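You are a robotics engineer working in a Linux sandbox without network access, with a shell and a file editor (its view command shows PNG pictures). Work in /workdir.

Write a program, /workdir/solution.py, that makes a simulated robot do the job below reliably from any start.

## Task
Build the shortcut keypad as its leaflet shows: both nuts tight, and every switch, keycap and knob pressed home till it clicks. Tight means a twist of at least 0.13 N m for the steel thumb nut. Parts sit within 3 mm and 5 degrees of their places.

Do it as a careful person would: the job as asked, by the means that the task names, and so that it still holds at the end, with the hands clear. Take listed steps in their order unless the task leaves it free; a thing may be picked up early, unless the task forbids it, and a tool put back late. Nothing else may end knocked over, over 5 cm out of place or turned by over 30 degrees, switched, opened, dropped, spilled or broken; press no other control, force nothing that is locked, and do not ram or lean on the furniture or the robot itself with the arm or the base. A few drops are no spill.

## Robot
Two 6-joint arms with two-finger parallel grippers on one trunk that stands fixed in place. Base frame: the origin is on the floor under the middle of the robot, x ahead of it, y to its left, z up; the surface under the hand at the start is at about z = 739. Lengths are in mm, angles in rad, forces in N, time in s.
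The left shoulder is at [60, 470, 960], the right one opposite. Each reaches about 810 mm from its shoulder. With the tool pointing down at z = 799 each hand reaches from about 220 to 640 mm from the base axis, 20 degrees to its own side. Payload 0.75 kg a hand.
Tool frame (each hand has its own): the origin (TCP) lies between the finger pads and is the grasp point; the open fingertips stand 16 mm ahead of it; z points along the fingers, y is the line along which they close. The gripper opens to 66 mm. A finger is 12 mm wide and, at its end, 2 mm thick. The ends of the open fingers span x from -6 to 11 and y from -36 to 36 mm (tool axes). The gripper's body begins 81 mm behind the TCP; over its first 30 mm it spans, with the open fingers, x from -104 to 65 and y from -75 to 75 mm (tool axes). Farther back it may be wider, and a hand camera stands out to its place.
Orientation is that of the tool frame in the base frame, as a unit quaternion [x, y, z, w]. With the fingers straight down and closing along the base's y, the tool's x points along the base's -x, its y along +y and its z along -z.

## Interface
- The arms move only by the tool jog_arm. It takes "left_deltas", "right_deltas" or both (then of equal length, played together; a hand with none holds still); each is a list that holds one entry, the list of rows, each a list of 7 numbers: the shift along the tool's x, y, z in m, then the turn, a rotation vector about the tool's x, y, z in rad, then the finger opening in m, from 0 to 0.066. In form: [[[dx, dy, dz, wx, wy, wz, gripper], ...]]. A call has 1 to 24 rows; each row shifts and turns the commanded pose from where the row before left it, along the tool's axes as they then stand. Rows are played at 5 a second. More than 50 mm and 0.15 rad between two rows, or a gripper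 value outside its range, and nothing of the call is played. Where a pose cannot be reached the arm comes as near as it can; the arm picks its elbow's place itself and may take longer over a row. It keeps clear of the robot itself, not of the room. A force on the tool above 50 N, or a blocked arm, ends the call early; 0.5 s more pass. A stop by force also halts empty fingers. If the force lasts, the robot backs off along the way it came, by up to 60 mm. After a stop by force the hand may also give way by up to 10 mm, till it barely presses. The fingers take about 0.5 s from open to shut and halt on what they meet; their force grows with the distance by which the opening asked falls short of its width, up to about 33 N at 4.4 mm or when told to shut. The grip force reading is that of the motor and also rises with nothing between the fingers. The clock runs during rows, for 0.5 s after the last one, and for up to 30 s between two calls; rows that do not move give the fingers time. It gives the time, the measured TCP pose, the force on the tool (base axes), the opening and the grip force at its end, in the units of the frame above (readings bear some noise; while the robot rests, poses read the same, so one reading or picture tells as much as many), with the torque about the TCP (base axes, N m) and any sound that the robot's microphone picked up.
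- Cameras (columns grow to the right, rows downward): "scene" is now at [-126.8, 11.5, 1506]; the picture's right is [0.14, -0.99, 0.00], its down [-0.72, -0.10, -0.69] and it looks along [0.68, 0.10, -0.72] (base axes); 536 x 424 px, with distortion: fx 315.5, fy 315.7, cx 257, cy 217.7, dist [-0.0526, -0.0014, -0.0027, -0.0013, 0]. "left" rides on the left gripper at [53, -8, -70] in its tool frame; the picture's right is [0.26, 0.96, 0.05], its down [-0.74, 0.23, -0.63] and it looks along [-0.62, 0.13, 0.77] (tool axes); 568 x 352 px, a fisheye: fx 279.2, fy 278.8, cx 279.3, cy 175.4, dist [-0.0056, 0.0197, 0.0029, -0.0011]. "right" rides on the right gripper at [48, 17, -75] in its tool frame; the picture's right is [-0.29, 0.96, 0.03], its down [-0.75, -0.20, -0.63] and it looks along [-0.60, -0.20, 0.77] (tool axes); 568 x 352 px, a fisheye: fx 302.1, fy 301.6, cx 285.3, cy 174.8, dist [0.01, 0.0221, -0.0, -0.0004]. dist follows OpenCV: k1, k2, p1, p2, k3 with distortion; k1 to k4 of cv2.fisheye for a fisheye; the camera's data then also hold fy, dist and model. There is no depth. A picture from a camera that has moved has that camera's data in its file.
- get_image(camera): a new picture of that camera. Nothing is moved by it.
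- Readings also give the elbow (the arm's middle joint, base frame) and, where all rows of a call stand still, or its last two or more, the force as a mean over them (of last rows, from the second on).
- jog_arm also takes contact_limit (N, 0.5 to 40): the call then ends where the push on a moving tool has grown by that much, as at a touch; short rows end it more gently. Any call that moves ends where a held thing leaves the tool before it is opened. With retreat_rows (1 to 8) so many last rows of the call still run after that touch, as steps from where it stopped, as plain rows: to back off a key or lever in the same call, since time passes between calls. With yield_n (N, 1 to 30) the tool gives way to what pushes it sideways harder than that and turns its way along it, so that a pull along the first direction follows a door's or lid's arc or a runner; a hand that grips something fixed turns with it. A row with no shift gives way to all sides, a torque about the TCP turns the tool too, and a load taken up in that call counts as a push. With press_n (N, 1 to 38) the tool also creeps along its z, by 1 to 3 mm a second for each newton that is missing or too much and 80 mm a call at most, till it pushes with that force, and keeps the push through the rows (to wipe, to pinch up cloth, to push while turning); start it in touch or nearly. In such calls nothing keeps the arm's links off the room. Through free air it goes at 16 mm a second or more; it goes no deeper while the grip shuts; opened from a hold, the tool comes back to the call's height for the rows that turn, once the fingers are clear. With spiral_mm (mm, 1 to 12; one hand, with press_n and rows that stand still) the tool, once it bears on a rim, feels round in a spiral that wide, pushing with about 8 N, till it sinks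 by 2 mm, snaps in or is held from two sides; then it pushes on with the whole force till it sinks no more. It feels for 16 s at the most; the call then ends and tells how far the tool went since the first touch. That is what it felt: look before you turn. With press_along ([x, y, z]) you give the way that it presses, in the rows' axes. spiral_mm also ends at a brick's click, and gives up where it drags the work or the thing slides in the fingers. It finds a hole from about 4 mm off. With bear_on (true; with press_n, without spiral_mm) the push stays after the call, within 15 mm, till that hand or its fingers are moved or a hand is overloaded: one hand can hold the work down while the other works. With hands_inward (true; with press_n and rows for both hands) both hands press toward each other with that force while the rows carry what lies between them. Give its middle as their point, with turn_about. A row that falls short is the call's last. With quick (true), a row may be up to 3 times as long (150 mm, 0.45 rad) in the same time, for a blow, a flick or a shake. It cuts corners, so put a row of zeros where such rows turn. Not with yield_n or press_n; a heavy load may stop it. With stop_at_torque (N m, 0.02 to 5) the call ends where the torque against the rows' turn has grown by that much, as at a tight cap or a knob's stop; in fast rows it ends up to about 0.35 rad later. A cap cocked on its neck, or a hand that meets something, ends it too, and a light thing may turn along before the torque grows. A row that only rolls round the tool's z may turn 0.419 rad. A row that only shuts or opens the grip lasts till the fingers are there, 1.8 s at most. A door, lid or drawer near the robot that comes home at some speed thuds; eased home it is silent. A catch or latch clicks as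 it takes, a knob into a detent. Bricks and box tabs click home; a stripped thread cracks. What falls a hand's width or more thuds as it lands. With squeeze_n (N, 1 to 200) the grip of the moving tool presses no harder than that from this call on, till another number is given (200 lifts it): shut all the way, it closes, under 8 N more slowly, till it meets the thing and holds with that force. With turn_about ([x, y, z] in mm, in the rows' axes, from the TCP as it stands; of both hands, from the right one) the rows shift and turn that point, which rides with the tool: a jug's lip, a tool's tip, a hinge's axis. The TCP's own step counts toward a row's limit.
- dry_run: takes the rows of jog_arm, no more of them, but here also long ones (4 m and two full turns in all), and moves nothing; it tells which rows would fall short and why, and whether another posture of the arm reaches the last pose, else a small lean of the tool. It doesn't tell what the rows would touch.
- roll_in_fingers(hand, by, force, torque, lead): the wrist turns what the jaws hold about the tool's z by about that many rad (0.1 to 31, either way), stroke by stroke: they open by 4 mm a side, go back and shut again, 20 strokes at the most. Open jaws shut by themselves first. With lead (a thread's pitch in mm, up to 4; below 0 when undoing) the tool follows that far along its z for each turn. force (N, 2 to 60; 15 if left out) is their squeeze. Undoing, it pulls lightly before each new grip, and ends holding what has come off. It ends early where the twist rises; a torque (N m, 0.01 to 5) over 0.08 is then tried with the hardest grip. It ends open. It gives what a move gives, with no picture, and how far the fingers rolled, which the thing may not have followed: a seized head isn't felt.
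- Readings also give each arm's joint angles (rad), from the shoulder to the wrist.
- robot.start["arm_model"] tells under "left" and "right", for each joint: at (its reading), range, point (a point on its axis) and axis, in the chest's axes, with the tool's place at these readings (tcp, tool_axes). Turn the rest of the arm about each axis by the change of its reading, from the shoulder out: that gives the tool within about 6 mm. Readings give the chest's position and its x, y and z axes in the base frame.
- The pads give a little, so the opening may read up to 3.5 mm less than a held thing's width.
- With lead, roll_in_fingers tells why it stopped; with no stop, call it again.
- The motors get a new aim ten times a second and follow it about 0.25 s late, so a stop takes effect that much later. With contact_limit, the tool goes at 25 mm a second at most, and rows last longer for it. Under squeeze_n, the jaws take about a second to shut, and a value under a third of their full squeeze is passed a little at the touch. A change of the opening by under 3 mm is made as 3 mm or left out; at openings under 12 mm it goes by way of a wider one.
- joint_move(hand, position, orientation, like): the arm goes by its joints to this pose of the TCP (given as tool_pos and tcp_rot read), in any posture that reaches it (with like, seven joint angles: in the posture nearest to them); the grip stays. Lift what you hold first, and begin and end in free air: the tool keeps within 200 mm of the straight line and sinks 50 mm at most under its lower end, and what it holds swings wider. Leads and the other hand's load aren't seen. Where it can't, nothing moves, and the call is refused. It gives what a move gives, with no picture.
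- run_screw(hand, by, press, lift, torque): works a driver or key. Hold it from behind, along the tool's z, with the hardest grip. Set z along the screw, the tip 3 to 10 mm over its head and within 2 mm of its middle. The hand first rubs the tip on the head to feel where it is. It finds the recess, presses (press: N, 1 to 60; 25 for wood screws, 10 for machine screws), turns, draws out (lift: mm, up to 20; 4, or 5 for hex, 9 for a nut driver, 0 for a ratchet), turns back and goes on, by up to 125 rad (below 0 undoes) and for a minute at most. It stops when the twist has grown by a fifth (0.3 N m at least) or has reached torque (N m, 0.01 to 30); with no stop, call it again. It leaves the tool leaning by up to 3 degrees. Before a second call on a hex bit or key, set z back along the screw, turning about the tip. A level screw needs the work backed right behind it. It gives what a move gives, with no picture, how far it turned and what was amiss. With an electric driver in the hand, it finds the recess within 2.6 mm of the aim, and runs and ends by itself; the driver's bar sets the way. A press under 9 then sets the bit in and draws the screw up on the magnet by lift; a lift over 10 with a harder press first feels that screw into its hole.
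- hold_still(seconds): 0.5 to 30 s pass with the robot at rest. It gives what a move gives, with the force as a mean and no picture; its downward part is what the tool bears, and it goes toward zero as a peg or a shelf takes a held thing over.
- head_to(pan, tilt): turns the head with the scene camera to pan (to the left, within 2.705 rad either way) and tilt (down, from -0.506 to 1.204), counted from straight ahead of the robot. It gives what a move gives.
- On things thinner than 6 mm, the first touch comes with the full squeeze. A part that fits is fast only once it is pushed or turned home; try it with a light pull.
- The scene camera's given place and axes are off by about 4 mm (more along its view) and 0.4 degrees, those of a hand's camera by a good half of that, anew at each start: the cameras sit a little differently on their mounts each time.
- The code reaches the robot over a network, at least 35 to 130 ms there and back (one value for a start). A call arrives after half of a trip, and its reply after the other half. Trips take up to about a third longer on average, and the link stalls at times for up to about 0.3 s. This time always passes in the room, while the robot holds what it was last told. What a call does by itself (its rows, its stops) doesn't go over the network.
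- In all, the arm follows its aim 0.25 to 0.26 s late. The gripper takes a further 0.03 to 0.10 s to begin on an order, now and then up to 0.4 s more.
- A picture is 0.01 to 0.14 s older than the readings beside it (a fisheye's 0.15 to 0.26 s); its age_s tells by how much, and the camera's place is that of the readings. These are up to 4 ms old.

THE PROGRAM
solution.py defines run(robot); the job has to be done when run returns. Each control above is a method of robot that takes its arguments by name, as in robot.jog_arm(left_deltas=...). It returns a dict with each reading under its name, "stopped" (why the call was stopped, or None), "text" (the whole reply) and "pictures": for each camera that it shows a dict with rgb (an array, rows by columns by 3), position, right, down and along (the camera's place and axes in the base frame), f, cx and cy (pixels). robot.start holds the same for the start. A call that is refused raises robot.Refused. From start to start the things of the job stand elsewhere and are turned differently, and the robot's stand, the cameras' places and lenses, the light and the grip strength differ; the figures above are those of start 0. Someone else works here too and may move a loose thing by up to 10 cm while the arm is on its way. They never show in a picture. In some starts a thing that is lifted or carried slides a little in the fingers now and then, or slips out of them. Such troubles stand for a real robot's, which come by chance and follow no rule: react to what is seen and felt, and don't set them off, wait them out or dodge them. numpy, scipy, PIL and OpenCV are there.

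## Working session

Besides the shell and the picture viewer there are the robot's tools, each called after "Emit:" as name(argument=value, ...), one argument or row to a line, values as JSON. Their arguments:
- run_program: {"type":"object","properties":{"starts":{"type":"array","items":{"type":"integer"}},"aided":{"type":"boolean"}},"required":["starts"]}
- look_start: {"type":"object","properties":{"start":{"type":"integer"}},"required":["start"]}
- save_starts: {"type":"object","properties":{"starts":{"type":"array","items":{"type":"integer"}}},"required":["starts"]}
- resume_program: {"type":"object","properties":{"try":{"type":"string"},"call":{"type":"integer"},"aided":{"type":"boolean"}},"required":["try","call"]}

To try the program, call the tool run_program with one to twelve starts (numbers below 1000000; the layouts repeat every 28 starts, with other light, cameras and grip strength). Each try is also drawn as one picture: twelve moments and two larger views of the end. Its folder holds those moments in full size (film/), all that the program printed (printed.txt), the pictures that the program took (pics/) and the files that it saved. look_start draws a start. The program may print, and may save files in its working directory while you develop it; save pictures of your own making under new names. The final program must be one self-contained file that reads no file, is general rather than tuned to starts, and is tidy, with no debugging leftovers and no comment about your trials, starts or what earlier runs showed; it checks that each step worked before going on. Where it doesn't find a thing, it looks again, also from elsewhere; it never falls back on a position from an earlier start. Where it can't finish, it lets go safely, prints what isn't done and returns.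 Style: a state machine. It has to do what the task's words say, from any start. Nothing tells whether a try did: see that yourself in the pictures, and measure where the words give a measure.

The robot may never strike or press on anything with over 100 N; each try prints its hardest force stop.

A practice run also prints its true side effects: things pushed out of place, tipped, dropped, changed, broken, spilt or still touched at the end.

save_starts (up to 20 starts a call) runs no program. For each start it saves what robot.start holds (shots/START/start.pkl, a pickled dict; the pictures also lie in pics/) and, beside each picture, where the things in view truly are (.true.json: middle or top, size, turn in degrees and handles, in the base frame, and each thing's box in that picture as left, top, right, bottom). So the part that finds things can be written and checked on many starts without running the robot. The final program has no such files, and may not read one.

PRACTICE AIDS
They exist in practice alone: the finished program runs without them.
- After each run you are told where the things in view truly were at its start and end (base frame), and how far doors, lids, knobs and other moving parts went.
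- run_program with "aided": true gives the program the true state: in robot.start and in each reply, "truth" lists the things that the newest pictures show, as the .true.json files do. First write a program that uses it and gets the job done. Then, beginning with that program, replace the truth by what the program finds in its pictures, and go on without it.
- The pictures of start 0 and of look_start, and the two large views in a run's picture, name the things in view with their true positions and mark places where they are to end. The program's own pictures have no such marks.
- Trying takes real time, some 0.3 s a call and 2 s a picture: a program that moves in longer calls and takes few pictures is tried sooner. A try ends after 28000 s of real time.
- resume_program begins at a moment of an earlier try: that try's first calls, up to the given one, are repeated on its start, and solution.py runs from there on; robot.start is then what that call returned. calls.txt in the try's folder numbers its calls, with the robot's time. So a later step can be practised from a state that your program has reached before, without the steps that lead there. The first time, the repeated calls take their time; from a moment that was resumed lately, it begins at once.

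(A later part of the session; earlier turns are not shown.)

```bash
        return Shape(self.points[kept], self.tangents[kept], self.faces[kept])
''')
sub('src/g_cell.py','self.palettes, self.sightings, self.surveys = {}, [], 0','self.palettes, self.sightings, self.surveys = {}, [], 0\n        self.blocked = []       # poses that a hand could not get down to','''    def cruising(''','''    def blocked_near(self, tool):
        return sum(norm(pose_vector(inverse(other) @ tool) / [15, 15, 15, 0.5, 0.5, 0.5]) < 1 for other in self.blocked)

    def cruising(''')
sub('src/b_arm.py','self.reach) / 200','self.reach) / 140')
E
cat > dev/harness.py <<'E'
# ---- dev harness (after rec.py)
import builtins, traceback
OUT=None; ROBOT=None
def log(*a):
    builtins.print(ROBOT.n,'t%.0f'%ROBOT.t,*a,file=OUT,flush=True)
def print(*a): log('!!',*a)
_KINDS={k.name:k for k in BOARDS+SMALL_PARTS}
class _P(pickle.Pickler):
    def persistent_id(s,o):
        if o is ROBOT: return ('robot',)
        if isinstance(o,Kind): return ('kind',o.name)
        if isinstance(o,Lie): return ('lie',o.kind.name,o.kind.lies.index(o))
        if isinstance(o,State): return ('state',o.name)
        if isinstance(o,(Fit,View)): return ('none',)
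        if isinstance(o,type) and globals().get(o.__name__) is o and o.__module__==Rec.__module__: return ('g',o.__name__)
        return None
class _U(pickle.Unpickler):
    def persistent_load(s,p): return {'robot':lambda:ROBOT,'kind':lambda:_KINDS[p[1]],'lie':lambda:_KINDS[p[1]].lies[p[2]],'state':lambda:State[p[1]],'none':lambda:None,'g':lambda:globals()[p[1]]}[p[0]]()
import gzip
def save_state(obj,tag=''):
    with gzip.open('dbg/state_%d_%s.pkl'%(ROBOT.n,tag),'wb',1) as f: _P(f).dump(obj)
def load_state(run,call,tag='*'):
    import glob
    if ROBOT: ROBOT.n=call
    return _U(gzip.open(sorted(glob.glob(f'/workdir/runs/{run}/dbg/state_{call}_{tag}.pkl'),key=os.path.getmtime)[0],'rb')).load()
def begin(robot):
    global OUT,ROBOT
    OUT=open('out.txt','w'); ROBOT=Rec(robot); os.makedirs('dbg',exist_ok=True); return ROBOT
DEG=np.array([1,1,1,57.3,57.3,57.3])
def tru(name,near=None):
    c=[t for t in ROBOT.truth or [] if name in t['name']]
    if near is not None: c=sorted((t for t in c if norm(np.array(t['centre'])-near)<40),key=lambda t:norm(np.array(t['centre'])-near))
    return c[0] if c else None
def true_pose(t): return level([*t['centre'][:2],t['foot_top_z'][0]],np.radians(t['yaw']))
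def brief(t): return t and (t['name'],t['centre'],t['yaw'],t['tilt'],t['foot_top_z'][0])
def _wrap(cls,name,after):
    f=getattr(cls,name)
    def g(self,*a,**k):
        r=f(self,*a,**k)
        if ROBOT: after(self,r,*a,**k)
        return r
    setattr(cls,name,g)
def _fit(self,f,view):
    nm='keypad' if self is JOB.keypad else 'tips' if not self.of_kit else 'part' if self is JOB.cell.part else 'board'
    if f.support>0:
        if JOB.state.name not in ('LOOK_ROUND','SURVEY'): log('   fit',nm,'s%.2f v%.2f m%.1f'%(f.support,f.in_view,f.surprise),(f.change*DEG).round(1))
        ROBOT.put('fit',{'n':ROBOT.n,'name':nm,'s':f.support},(view.pixels(apply(f.pose,f.points)).astype(np.float32),f.hits.astype(np.float32)))
_wrap(Thing,'fit',_fit)
def _move(self,r,*t,**k):
    m=self.miss(t[-1],PINCH)
    if norm(m[:3])>4 and JOB.state.name not in ('LOOK_ROUND','SURVEY','FIND') or norm(m[:3])>12: log('   move',self.side,t[-1][:3,3].round(),'miss',m[:3].round(1))
_wrap(Arm,'move',_move)
_wrap(Arm,'settle',lambda s,r,t,point=PINCH,*a,**k:r or log('   unsettled',s.miss(t,point)))
_wrap(Arm,'grip',lambda s,r,o:o==0 and log('   gap',r))
_wrap(Arm,'press',lambda s,r,p,*f:log('   press',f[-1],where(),s.reply[s.side+'_contact_force']))
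_wrap(Arm,'jog',lambda s,r,rows,**k:JOB.state.name=='SCREW' and s.opening==0 and rows[0][5]>0.1 and log('   roll q%.2f twist %.2f gap %.1f'%(s.joints[5],s.twist,s.gap),brief(tru('nut',s.tool[:3,3]))))
def where():
    j=JOB; k=j.keypad
    return (pose_vector(inverse(k.at(*j.step.place)@j.target)@j.thing.pose)*DEG/[1,1,k.scale,1,1,1]).round(1)
def _work(self,r,arm,held=None):
    if held:
        j=JOB; t=tru({'switch':'key switch'}.get(j.step.kind.name,j.step.kind.name),held.pose[:3,3])
        log('  at',where(),*([(apply(inverse(j.keypad.at(*s)),held.at(*s)[:3,3])/held.scale).round(1) for s in STUDS] if j.step.kind in BOARDS else []),brief(t))
_wrap(Cell,'look_at_work',_work)
def desc(s): return '%s %.2f tip%.1f %s col%d %.2f'%(s.kind.name,s.score,s.matches[s.kind][1].tip,(s.position-[0,0,JOB.room.bench]).round(1),s.off_colour[:7].argmin()+1,s.off_colour[:7].min())
_wrap(Cell,'inspect',lambda c,s,*a:log('  inspect',desc(s)))
def instrument(job,until=None):
    global JOB
    JOB=job
    for st in State:
        def make(f,st):
            def g(self):
                if st.name in ('CHOOSE','PLAN','CARRY','SEAT','THREAD','SCREW','PRESS','SLIDE','RECOVER','SURVEY','SET_DOWN'): save_state(self,st.name)
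                if until and until(self) or os.path.exists('/workdir/STOP'): return None
                if st.name not in ('CHOOSE','PLAN'): log(st.name,self.step,'cpu%.0f'%time.process_time())
                r=f(self)
                if st.name=='PLAN' and r==State.PICK:
                    P=self.thing.pose@self.grasp
                    log('PLAN',self.arm.side,'direct' if self.direct else 'via %s'%self.target[:2,3].round(),'lean %.2f'%np.arcsin(-P[2,0]),'at',P[:3,3].round(),'hind %.2f'%self.room.hindrance(apply(P,hand_points(opening_for(self.step.kind)))))
                if st.name=='SURVEY':
                    L=self.loose_parts(); log(' parts',len(L),'of',len(self.cell.sightings),'missing',[str(s) for s in self.steps if s.kind in SMALL_PARTS and s not in L],'worst %.2f'%max([0]+[v.unlike(s.kind,s.number) for s,v in L.items()]),'scale %.3f'%self.keypad.scale)
                if st.name=='MAKE_ROOM': log(' keypad',self.keypad.pose[:2,3].round(),'->',self.goal[:2,3].round())
                return r
            return g
        setattr(Job,st.name.lower(),make(getattr(Job,st.name.lower()),st))
def drive(job,until=None):
    instrument(job,until)
    try: job.run()
    except Exception: log('!! CRASH',traceback.format_exc())
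    log('END')
def resume(robot,run,call,tag='*'):
    robot=begin(robot); job=load_state(run,call,tag)
    for a in job.cell.arms: c=a.clicks; a.note(robot.start); a.clicks=c
    return job
E
cat > dev/full.py <<'E'
def run(robot):
    drive(Job(begin(robot)))
E
dev/mk.sh dev/full.py
cat > tmp/a.py <<'E'
exec(open('dev/sv.py').read())
ims=[]
for s in ALL:
    old,views,T=survey_of(s); N={t['name']:t for t in T}; t0=time.time()
    j=Job(Fake(shot(s))); c=j.cell; c.estimate=old.estimate; c.arms=old.arms; c.keypad=j.keypad=old.keypad; c.boards={CIRCUIT_BOARD:old.circuit_board,PLATE:old.plate}
    r=c.room; r.bench,r.leaflet,r.leaflet_width=old.room.bench,old.room.leaflet,old.room.leaflet_width
    it=iter([v for v in views if not v.calib]); c.view_of=lambda *a,**k:next(it); c.track_big_things=lambda v:None
    j.survey(); L=j.loose_parts(); off=c.keypad.pose[:3,3]-true_pose(N['keypad base'])[:3,3]; o=[]; dz=[]
    for st,p in L.items():
        t=min(small(T),key=lambda t:norm(p.position[:2]-off[:2]-t['centre'][:2])); d=p.position-off-true_pose(t)[:3,3]
        o.append(t['name'][:2]+t['name'].split()[-1][0] if norm(d[:2])<8 else '?'); dz+=[d[2]] if norm(d[:2])<8 else []
    print(s,len(L),len(c.sightings),' '.join(o),np.sort([p.unlike(st.kind,st.number) for st,p in L.items()])[-3:],np.percentile(dz,[0,50,100]).round(1),(inverse(old.room.leaflet)@r.leaflet)[:3,3].round(),round(r.leaflet[2,3]-r.bench),'%.0fs'%(time.time()-t0),end=' ')
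    t0=time.time(); g,sw,way=plan_keypad(c,L.values()); print(c.keypad.pose[:2,3].round(),g[:2,3].round(),len(way),'%.1f'%(time.time()-t0))
    im=np.dstack([r.cluttered*r.clutter_height*4]*3).astype(np.uint8)
    for p in L.values(): cv2.circle(im,tuple(map(int,r.cells(p.position))),7,(255,0,0) if p in way else (0,255,0),-1)
    for F,col in [(c.keypad.pose,(0,100,255)),(g,(255,255,0))]+[(b.pose,(255,0,255)) for b in c.boards.values()]: cv2.polylines(im,[r.cells(c.outline(F,0)).astype(np.int32)],True,col,2)
    cv2.polylines(im,[r.cells(apply(r.leaflet,oblong(r.leaflet_width,300,0,y=150))).astype(np.int32)],True,(255,100,0),2)
    ims.append(cv2.resize(im.transpose(1,0,2)[::-1,::-1],None,fx=.42,fy=.42,interpolation=cv2.INTER_AREA))
save('m.png',grid(ims[1:],4))
E
sed -i "s/a=c.arms\[cam=='right'\]; a.note(l)/a=c.arms[cam=='right']; a.clicks=0; a.note(l)/" dev/sv.py; python3 tmp/a.py
```

```text
/workdir/src/f_world.py:15: RuntimeWarning: invalid value encountered in divide
  red, green, blue = colour / self.paper / (colour / self.paper).max()
Traceback (most recent call last):
  File "/workdir/tmp/a.py", line 8, in <module>
    j.survey(); L=j.loose_parts(); off=c.keypad.pose[:3,3]-true_pose(N['keypad base'])[:3,3]; o=[]; dz=[]
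    ~~~~~~~~^^
  File "/workdir/src/h_job.py", line 157, in survey
    + [circle(36, 0) + part.position for part in self.loose_parts().values()])
                                                 ~~~~~~~~~~~~~~~~^^
  File "/workdir/src/h_job.py", line 132, in loose_parts
    return {steps[i]: sightings[j] for i, j in zip(*linear_sum_assignment(costs)) if j < len(sightings)}
                                                    ~~~~~~~~~~~~~~~~~~~~~^^^^^^^
ValueError: matrix contains invalid numeric entries
```

View /workdir/tmp/m.png

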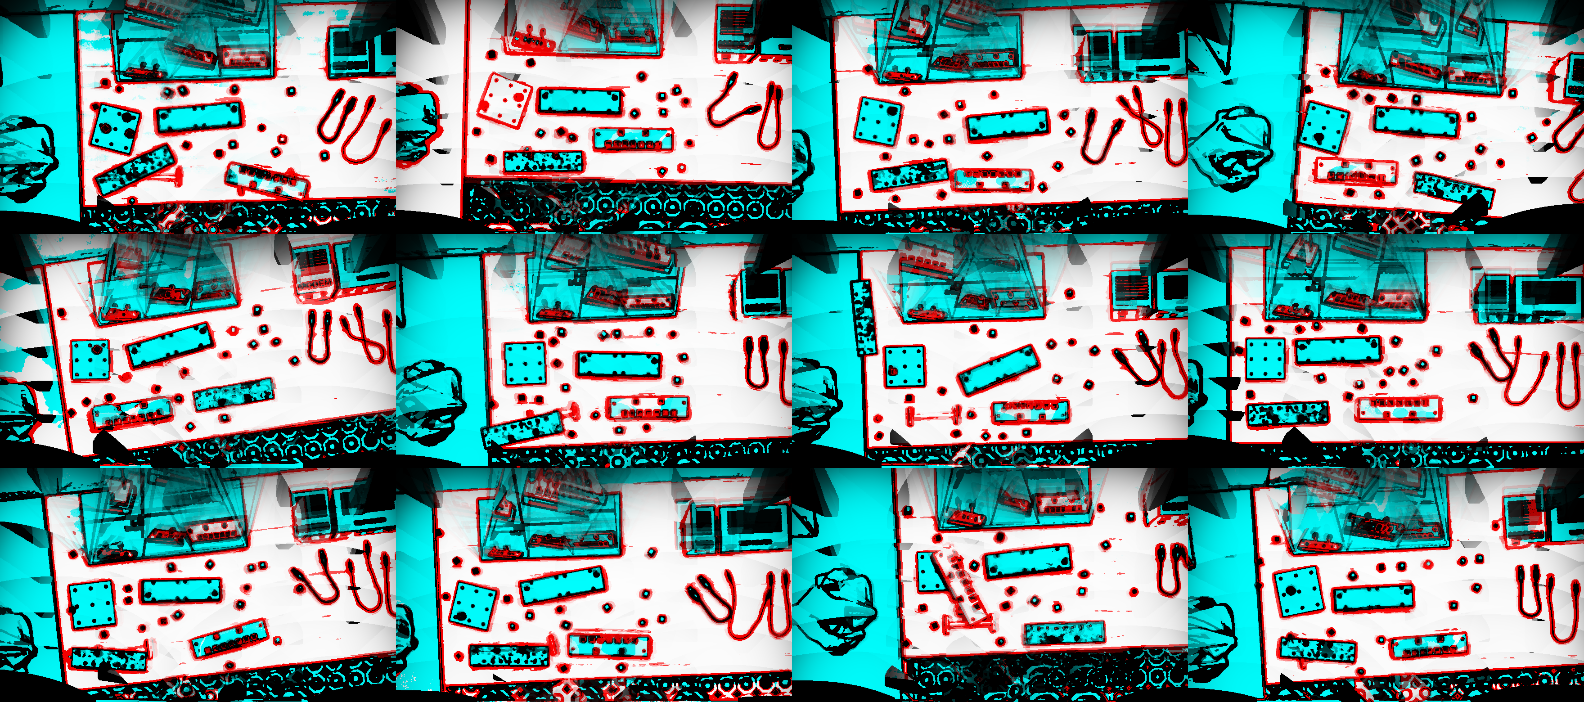

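```bash
cd /workdir && ls && wc -l src/*.py dev/*.py
```

```text
__pycache__
dev
pics
runs
shots
solution.py
src
src_old
start0
tmp
   133 src/a_geometry.py
   320 src/b_arm.py
    91 src/c_shapes.py
   126 src/d_parts.py
   156 src/e_vision.py
    41 src/e_vision2.py
   103 src/f_things.py
   158 src/f_world.py
   214 src/g_cell.py
   458 src/h_job.py
    38 dev/an_true.py
    30 dev/biasfit.py
    35 dev/cal13.py
    11 dev/ed.py
    20 dev/ex1.py
    13 dev/ex10.py
    32 dev/ex11.py
    15 dev/ex12.py
    14 dev/ex2.py
    31 dev/ex3.py
    31 dev/ex4.py
    16 dev/ex5.py
    38 dev/ex6.py
    24 dev/ex7.py
    15 dev/ex8.py
    16 dev/ex9.py
    44 dev/ex_base.py
    80 dev/exlib.py
    39 dev/fitdims.py
     2 dev/full.py
    43 dev/geo.py
    94 dev/harness.py
    25 dev/kin.py
    32 dev/lib.py
    13 dev/mont.py
    31 dev/off.py
    22 dev/plot.py
    25 dev/rec.py
    31 dev/shapes0.py
    19 dev/show.py
    15 dev/sv.py
    15 dev/t_head.py
    26 dev/util.py
    72 dev/vis0.py
  2807 total
```

```bash
cd /workdir && cat src/a_geometry.py src/b_arm.py
```

```text
"""Builds the shortcut keypad from its leaflet with two soft arms and their cameras.

Lengths are in mm, angles in rad, poses are 4 x 4 matrices in the base frame.
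"""
import enum
import itertools

import cv2
import numpy as np
from scipy.linalg import block_diag
from scipy.optimize import linear_sum_assignment
from scipy.spatial.transform import Rotation

# ---------------------------------------------------------------- geometry

UP = np.array([0.0, 0.0, 1.0])
TOOL_DOWN = np.diag([-1.0, 1.0, -1.0])


def rot(vector):
    return cv2.Rodrigues(np.asarray(vector, float))[0]


def rot_z(angle):
    return rot([0.0, 0.0, angle])


def rotvec(matrix):
    axis = 0.5 * np.array([matrix[2, 1] - matrix[1, 2], matrix[0, 2] - matrix[2, 0], matrix[1, 0] - matrix[0, 1]])
    sine, cosine = norm(axis), 0.5 * (np.trace(matrix[:3, :3]) - 1)
    if cosine < -0.99:
        return Rotation.from_matrix(matrix[:3, :3]).as_rotvec()
    return axis * (np.arctan2(sine, cosine) / sine if sine > 1e-12 else 1.0)


def pose(rotation=None, position=(0, 0, 0)):
    result = np.eye(4)
    if rotation is not None:
        result[:3, :3] = rotation
    result[:3, 3] = position
    return result


def small_pose(six):
    return pose(rot(six[3:]), six[:3])


def pose_vector(frame):
    return np.r_[frame[:3, 3], rotvec(frame)]


def inverse(frame):
    return pose(frame[:3, :3].T, -frame[:3, :3].T @ frame[:3, 3])


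def apply(frame, points):
    return np.asarray(points, float) @ frame[:3, :3].T + frame[:3, 3]


def shifted(frame, shift):
    return pose(frame[:3, :3], frame[:3, 3] + shift)


def raised(frame, height):
    return shifted(frame, UP * height)


def resized(frame, factor):
    return pose(frame[:3, :3], frame[:3, 3] * factor)


def turned(frame, count):
    """The pose and its equals after each of so many parts of a full turn about its z."""
    return [frame @ pose(rot_z(2 * np.pi * i / count)) for i in range(count)]


def norm(vectors):
    return np.linalg.norm(vectors, axis=-1)


def unit(vectors):
    return vectors / np.maximum(norm(vectors), 1e-12)[..., None]


def wrap(angle, period=2 * np.pi):
    return (angle + period / 2) % period - period / 2


def heading(vector):
    return np.arctan2(vector[1], vector[0])


def yaw_of(frame):
    return heading(frame[:3, 0])


def tilt_of(frame):
    return np.arccos(np.clip(frame[2, 2], -1, 1))


def level(position, yaw):
    return pose(rot_z(yaw), position)


def hand(yaw, lean=0.0):
    """The tool's rotation when its camera faces along yaw and its fingers lean that way from straight down."""
    return rot_z(yaw) @ rot([0.0, -lean, 0.0]) @ TOOL_DOWN


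def placed(rotation, own_point, point):
    """The pose with this rotation that puts a point of its own on the given one."""
    return pose(rotation, point - rotation @ np.asarray(own_point, float))


def swing_between(first, second):
    return unit(np.cross(first, second)) * np.arccos(np.clip(first @ second, -1, 1))


def spaced(limit, step):
    return np.arange(-round(limit / step), round(limit / step) + 1) * step


def cheapest(options):
    """The option whose first entry, its cost, is least."""
    return min(options, key=lambda option: option[0])


def derivative(function, steps):
    """The value of a function of a change, at no change, and its Jacobian there."""
    value = function(np.zeros(len(steps)))
    return value, np.stack([(function(step) - value) / step.sum() for step in np.diag(steps)], -1)


# ---------------------------------------------------------------- estimation

class Estimate:
    """One Kalman filter for the parts' scale, the arms' errors and the things' poses."""

    def __init__(self):
        self.covariance = np.zeros((0, 0))
        self.owners = []
        self.scale = 0.97
        self.block = self.add(self, [0.04])

    def add(self, owner, sigmas):
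        self.covariance = block_diag(self.covariance, np.diag(np.square(sigmas)))
        self.owners.append(owner)
        return np.arange(len(self.covariance) - len(sigmas), len(self.covariance))

    def correct(self, change):
        self.scale *= 1 + change[0]

    def loosen(self, block, sigmas, kept=1.0):
        """Keeps only a share of what ties these values to the rest, and adds doubt to them."""
        self.covariance[block] *= kept
        self.covariance[:, block] *= kept
        self.covariance[block, block] += np.square(sigmas)

    def spread(self, jacobian):
        return jacobian @ self.covariance @ jacobian.T

    def update(self, jacobian, missing, before, after):
        """Brings a function of the state to a measured value, as its covariance shrinks from before to after."""
        gain = np.linalg.solve(before, jacobian @ self.covariance).T
        self.covariance -= gain @ (before - after) @ gain.T
        self.covariance = (self.covariance + self.covariance.T) / 2
        for _ in range(2):
            change = gain @ missing()
            for owner in self.owners:
                owner.correct(change[owner.block])


# ---------------------------------------------------------------- arms

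JOINTS = [0, 1, 3, 4, 5, 6]
UPPER_ARM, FOREARM = 305.9, 300.0
WRIST = 200.0          # from the wrist's centre to the TCP
REACH = 594.0          # from the shoulder to the wrist's centre, with the elbow still bent
WIDE = 66.0
PINCH = np.array([3.8, 0.0, 15.7])     # midway between the fingertips, in the tool's frame


class Trouble(Exception):
    """A step did not work out; the state machine decides how to go on."""


class Chain:
    """The kinematics of one arm."""

    def __init__(self, model, chest):
        self.zero = np.array(model["at"])[JOINTS]
        self.limits = np.array(model["range"])[JOINTS]
        self.points = np.array(model["point"])[JOINTS] + chest
        self.axes = unit(np.array(model["axis"])[JOINTS])
        self.tool = pose(Rotation.from_matrix(np.array(model["tool_axes"]).T).as_matrix(), model["tcp"] + chest)
        self.shoulder = self.points[1]
        self.sign = np.sign(self.shoulder[1])
        self.reach = REACH

    def forward(self, joints):
        """The tool's pose and its Jacobian."""
        turn, shift = np.eye(3), np.zeros(3)
        axes, points = np.empty((6, 3)), np.empty((6, 3))
        for i in range(6):
            axes[i], points[i] = turn @ self.axes[i], turn @ self.points[i] + shift
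            turn = turn @ rot(self.axes[i] * (joints[i] - self.zero[i]))
            shift = points[i] - turn @ self.points[i]
        tool = pose(turn, shift) @ self.tool
        return tool, np.vstack([np.cross(axes, tool[:3, 3] - points).T, axes.T])

    def solve(self, target, joints):
        """The joint angles for a pose, starting from the given ones."""
        weights = np.array([1, 1, 1, WRIST, WRIST, WRIST])
        for _ in range(40):
            tool, jacobian = self.forward(joints)
            error = weights * np.r_[target[:3, 3] - tool[:3, 3], rotvec(target[:3, :3] @ tool[:3, :3].T)]
            if np.abs(error).max() < 0.01:
                break
            jacobian = jacobian * weights[:, None]
            step = np.linalg.solve(jacobian.T @ jacobian + 4 * np.eye(6), jacobian.T @ error)
            joints = joints + step * min(1.0, 0.4 / np.abs(step).max())
        return joints

    def to_wrist(self, tool):
        return tool[:3, 3] - WRIST * tool[:3, 2] - self.shoulder

    def unfold(self, tool):
        """A pose's swing from straight down, the bearing of its wrist, and its yaw counted from that bearing."""
        swing, bearing = swing_between(-UP, tool[:3, 2]), heading(self.to_wrist(tool))
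        return swing, bearing, wrap(heading(-rot(-swing) @ tool[:3, 0]) - bearing)

    def between(self, start, end, step, ease=False):
        """Poses along the straight line, turning the way round that the wrist allows."""
        ends = []
        for tool in (start, end):
            swing, bearing, roll = self.unfold(tool)
            ends.append(np.r_[tool[:3, 3], swing, bearing + roll])
        change = ends[1] - ends[0]
        length, left, stride = max(norm(change[:3]), 250 * norm(change[3:]), 1e-6), [0.0], 1.5 if ease else step
        while left[-1] + 1.2 * min(stride, step) < length:
            left.append(left[-1] + min(stride, step))
            stride *= 2.4
        return [pose(rot(at[3:6]) @ hand(at[6]), at[:3]) for at in ends[1] - np.outer(left[::-1], change / length)]

    def pulled_in(self, tool):
        """The pose, shifted level toward the shoulder if it is too far out."""
        wrist = self.to_wrist(tool)
        excess = norm(wrist[:2]) - np.sqrt((self.reach + 3) ** 2 - wrist[2] ** 2)
        return shifted(tool, -unit(wrist * [1, 1, 0]) * max(excess, 0))

    def strain(self, tool):
        """How awkward a pose is for the arm: 0 at ease, infinite out of reach."""
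        wrist = self.to_wrist(tool)
        length, bearing = norm(wrist), heading(wrist)
        if length > self.reach or norm(wrist[:2]) < 150 or abs(bearing) > 1.7:
            return np.inf
        dip = np.arccos((FOREARM ** 2 + length ** 2 - UPPER_ARM ** 2) / (2 * FOREARM * length)) - np.arcsin(wrist[2] / length)
        on_forearm = (rot_z(bearing) @ rot([0, dip, 0])).T @ tool[:3, :3]
        twist, roll = heading(-on_forearm[:0:-1, 2]), heading(-on_forearm[0])
        if not 0.35 < np.arccos(on_forearm[0, 2]) < 2.05 or abs(twist) > 1.4 or abs(roll) > 2.8:
            return np.inf
        return max(0.0, length + 35 - self.reach) / 140 + 0.02 * abs(roll)


class Arm:
    """One arm, steered by its true pose. Its joints stick, so the command has to lead them by their slack."""

    SLACK = np.array([2.4, 15.5, 6.5, 2.2, 3.8, 2.5]) * 1e-3
    DROOP = np.array([0.0, 25.0, 14.0, 0.0, 0.0, 0.0]) * 1e-3
    STIFFNESS = np.array([43, 265, 227, 78, 37, 10.4]) * 1e3       # N mm a radian
    TRIMMING = [1, 3, 4, 5]        # the joints that make small corrections
    OFFSET, SAG, DRIFT, MOUNT = np.arange(24).reshape(4, 6)
    DOUBT = np.r_[np.array([20, 20, 20, 50, 35, 45, 0, 10, 6, 12, 6, 0, 0.6, 0.6, 0.8, 1.5, 1.2, 1.2]) * 1e-3,
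                  2.0, 2.0, 3.0, 0.004, 0.004, 0.004]

    def __init__(self, robot, side, estimate):
        self.robot, self.side, self.estimate = robot, side, estimate
        self.chain = Chain(robot.start["arm_model"][side], np.round(robot.start["chest position"]))
        self.errors = np.zeros(24)
        self.block = estimate.add(self, self.DOUBT)
        self.clicks = 0
        self.note(robot.start)
        self.bracket = inverse(self.read_pose) @ camera_pose(robot.start["pictures"][side])
        self.believe(self.joints - 0.8 * self.droop(self.joints))
        self.last_seen_from = self.joints
        self.opening = WIDE

    def correct(self, change):
        self.errors = self.errors + change
        self.chain.reach = REACH - 60 * self.errors[2]

    def note(self, reply):
        side = self.side
        self.reply = reply
        self.read_pose = pose(Rotation.from_quat(reply[side + "_tcp_rot"]).as_matrix(), reply[side + "_tool_pos"])
        self.joints = self.chain.solve(self.read_pose, np.array(reply[side + "_joint angles"])[JOINTS])
        self.gap = reply[side + "_finger_gap"]
        self.twist = -self.read_pose[:3, 2] @ reply[side + "_torque"]
        self.clicks += any(sound in str(reply.get("heard")) for sound in ("snap", "click"))

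    def note_picture(self, picture):
        """The small errors that depend on the posture fade as the arm moves on."""
        self.joints = self.chain.solve(camera_pose(picture) @ inverse(self.bracket), self.joints)
        kept = np.exp(-0.005 - norm(self.joints - self.last_seen_from) / 0.8)
        self.errors[self.DRIFT] *= kept
        self.estimate.loosen(self.block[self.DRIFT], self.DOUBT[self.DRIFT] * np.sqrt(1 - kept ** 2), kept)
        self.last_seen_from = self.joints

    def levers(self, joints):
        return -self.chain.forward(joints)[1][2] / 500

    def joint_error(self, joints):
        return self.errors[self.OFFSET] + self.errors[self.DRIFT] + self.errors[self.SAG] * self.levers(joints)

    def true_forward(self, joints):
        return self.chain.forward(joints + self.joint_error(joints))

    @property
    def tool(self):
        return self.true_forward(self.joints)[0]

    @property
    def mount(self):
        return self.bracket @ small_pose(self.errors[self.MOUNT])

    def droop(self, joints):
        return self.DROOP * self.levers(joints)

    def believe(self, aim, learning=0.3):
        """The robot doesn't tell its commanded pose; this sets where it is taken to be."""
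        self.aim, self.command, self.learning = aim, self.chain.forward(aim)[0], learning

    def rows_to(self, aim, opening):
        """The rows that bring the command to these joint angles."""
        step = pose_vector(inverse(self.command) @ self.chain.forward(aim)[0]) * (aim is not self.aim)
        if norm(step[:3]) > 48 or norm(step[3:]) > 0.145:
            return self.rows_to((self.aim + aim) / 2, opening) + self.rows_to(aim, opening)
        step = np.r_[step[:3].round(1), step[3:].round(4)]
        self.command, self.aim, self.opening = self.command @ small_pose(step), aim, float(np.clip(opening, 0, WIDE))
        return [[*(step[:3] / 1000).tolist(), *step[3:].tolist(), self.opening / 1000]]

    def take_reply(self, reply):
        """After a stop, or where a row fell short, the robot has set its command anew."""
        self.note(reply)
        if reply["stopped"] or "out of reach" in reply["text"]:
            self.believe(self.joints - 0.5 * self.droop(self.joints), 1.0)
        return reply["stopped"]

    def jog(self, rows, **options):
        return self.take_reply(self.robot.jog_arm(**{self.side + "_deltas": [rows]}, **options))

    def play(self, aims, opening=None):
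        opening, aims = self.opening if opening is None else opening, list(aims)
        while aims:
            rows = []
            while aims and len(rows) <= 20:
                rows += self.rows_to(aims.pop(0), opening)
            if self.jog(rows):
                raise Trouble(f"the {self.side} arm was stopped: {self.reply['stopped']}")

    def roll_rows(self, angle, opening, step=0.41):
        """The rows that roll the tool about its z, which the last joint does alone."""
        count = max(1, int(np.ceil(abs(angle) / step)))
        turn, self.opening = round(angle / count, 4), opening
        self.believe(self.chain.solve(self.command @ pose(rot_z(count * turn)),
                                      self.aim - np.eye(6)[5] * self.chain.sign * count * turn), self.learning)
        return [[0, 0, 0, 0, 0, turn, opening / 1000]] * count

    def aims_along(self, tools):
        """The aims that lead the tool through these poses, and the joint angles that it should end at."""
        joints, aims, lead = self.joints, [], np.zeros(6)
        for tool in tools:
            true = self.chain.solve(self.chain.pulled_in(tool), joints + self.joint_error(joints))
            last, joints = joints, true - self.joint_error(true)
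            lead = np.clip(lead + (joints - last) / 0.002, -1, 1)
            aims.append(joints - self.droop(joints) + lead * self.SLACK)
        return aims + aims[-1:], joints

    def move(self, *targets, step=30.0, opening=None, free=True):
        """Goes through the poses on straight lines. In free air, what the joints end up short by is learnt."""
        aims, joints = self.aims_along(tool for start, end in zip((self.tool, *targets), targets)
                                       for tool in self.chain.between(start, end, step, end is targets[-1]))
        self.play(aims, opening)
        if free:
            self.believe(self.aim + self.learning * np.clip(self.joints - joints, -0.03, 0.03))

    def miss(self, target, point):
        """How far a point of the tool is from where the target pose has it, and the turn about z that is missing."""
        tool = self.tool
        return np.r_[apply(target, point) - apply(tool, point), rotvec(target[:3, :3] @ tool[:3, :3].T)[2]]

    def motion(self, point):
        """The Jacobian of a point of the tool."""
        tool, motion = self.true_forward(self.joints)
        motion[:3] += np.cross(motion[3:].T, tool[:3, :3] @ point).T
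        return motion

    def trim(self, point):
        """The joint steps that make up for each part of a miss."""
        steps = np.zeros((6, 4))
        steps[self.TRIMMING] = np.linalg.inv(self.motion(point)[[0, 1, 2, 5]][:, self.TRIMMING])
        return steps

    def settle(self, target, point=PINCH, aside=0.7, height=1.0, tries=6):
        """Trims the pose with as few joints as will do."""
        for _ in range(tries):
            miss = self.miss(target, point)
            if norm(miss[:2]) < aside and abs(miss[2]) < height:
                return True
            miss[2] *= abs(miss[2]) > 0.7 * height
            step = self.trim(point) @ miss
            step[1] *= miss[2] != 0
            aim = self.joints + step - self.droop(self.joints) + np.clip(step / [1, 5e-4, 1, 2e-3, 2e-3, 2e-3], -1, 1) * self.SLACK
            wanted = self.joints + step
            self.play([aim, aim])
            self.believe(self.aim + 0.4 * (self.joints - wanted) * (np.abs(step) > 5e-4))
        return False

    def bearing_down(self, target, point, force):
        """The aim with which a point of the tool, at its place in the target pose, pushes straight down."""
        joints = self.joints + self.trim(point) @ self.miss(target, point)
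        torques = -self.motion(point)[2] * force
        return joints - self.droop(joints) + torques / self.STIFFNESS + np.clip(torques / 200, -1, 1) * self.SLACK

    def press(self, point, *forces):
        self.play([self.bearing_down(self.tool, point, force) for force in (*forces, forces[-1])])

    def peck(self, target, point, lift):
        """Lifts a point of the tool over its place in the target pose and lets it sink through there, barely pushing."""
        joints = self.joints + self.trim(point) @ self.miss(raised(target, lift), point)
        above = joints - self.droop(joints) + np.clip((joints - self.joints) / 0.002, -1, 1) * self.SLACK
        heights = [*np.arange(lift - 1, -3, -1.0), -3, -3]
        self.play([above, above] + [self.bearing_down(raised(target, z), point, 0.5 + 0.5 * (z < -1.5)) for z in heights])

    def feel_about(self, target, point, depth, zigzag, sweep, roll=0.0):
        """Bears lightly on a rim and moves the wrist to and fro, so that a point of the tool finds its hole."""
        trim = self.trim(point)
        joints = self.joints + trim @ self.miss(target, point)
        middle = joints - self.droop(joints) + [0, self.SLACK[1] - trim[1, 2] * depth, 0.001 * depth, 0, 0, 0]
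        strokes = [middle + [0, 0, 0, sweep * along, zigzag * (-1) ** i, roll * along]
                   for i, along in enumerate(np.linspace(-1, 1, 9))]
        self.play([*np.repeat([middle, *strokes], 2, 0), middle])

    def grip(self, opening):
        self.play([self.aim], opening)
        return self.gap


def camera_pose(picture):
    axes = np.stack([picture["right"], picture["down"], picture["along"]], 1)
    return pose(Rotation.from_matrix(axes).as_matrix(), picture["position"])
```

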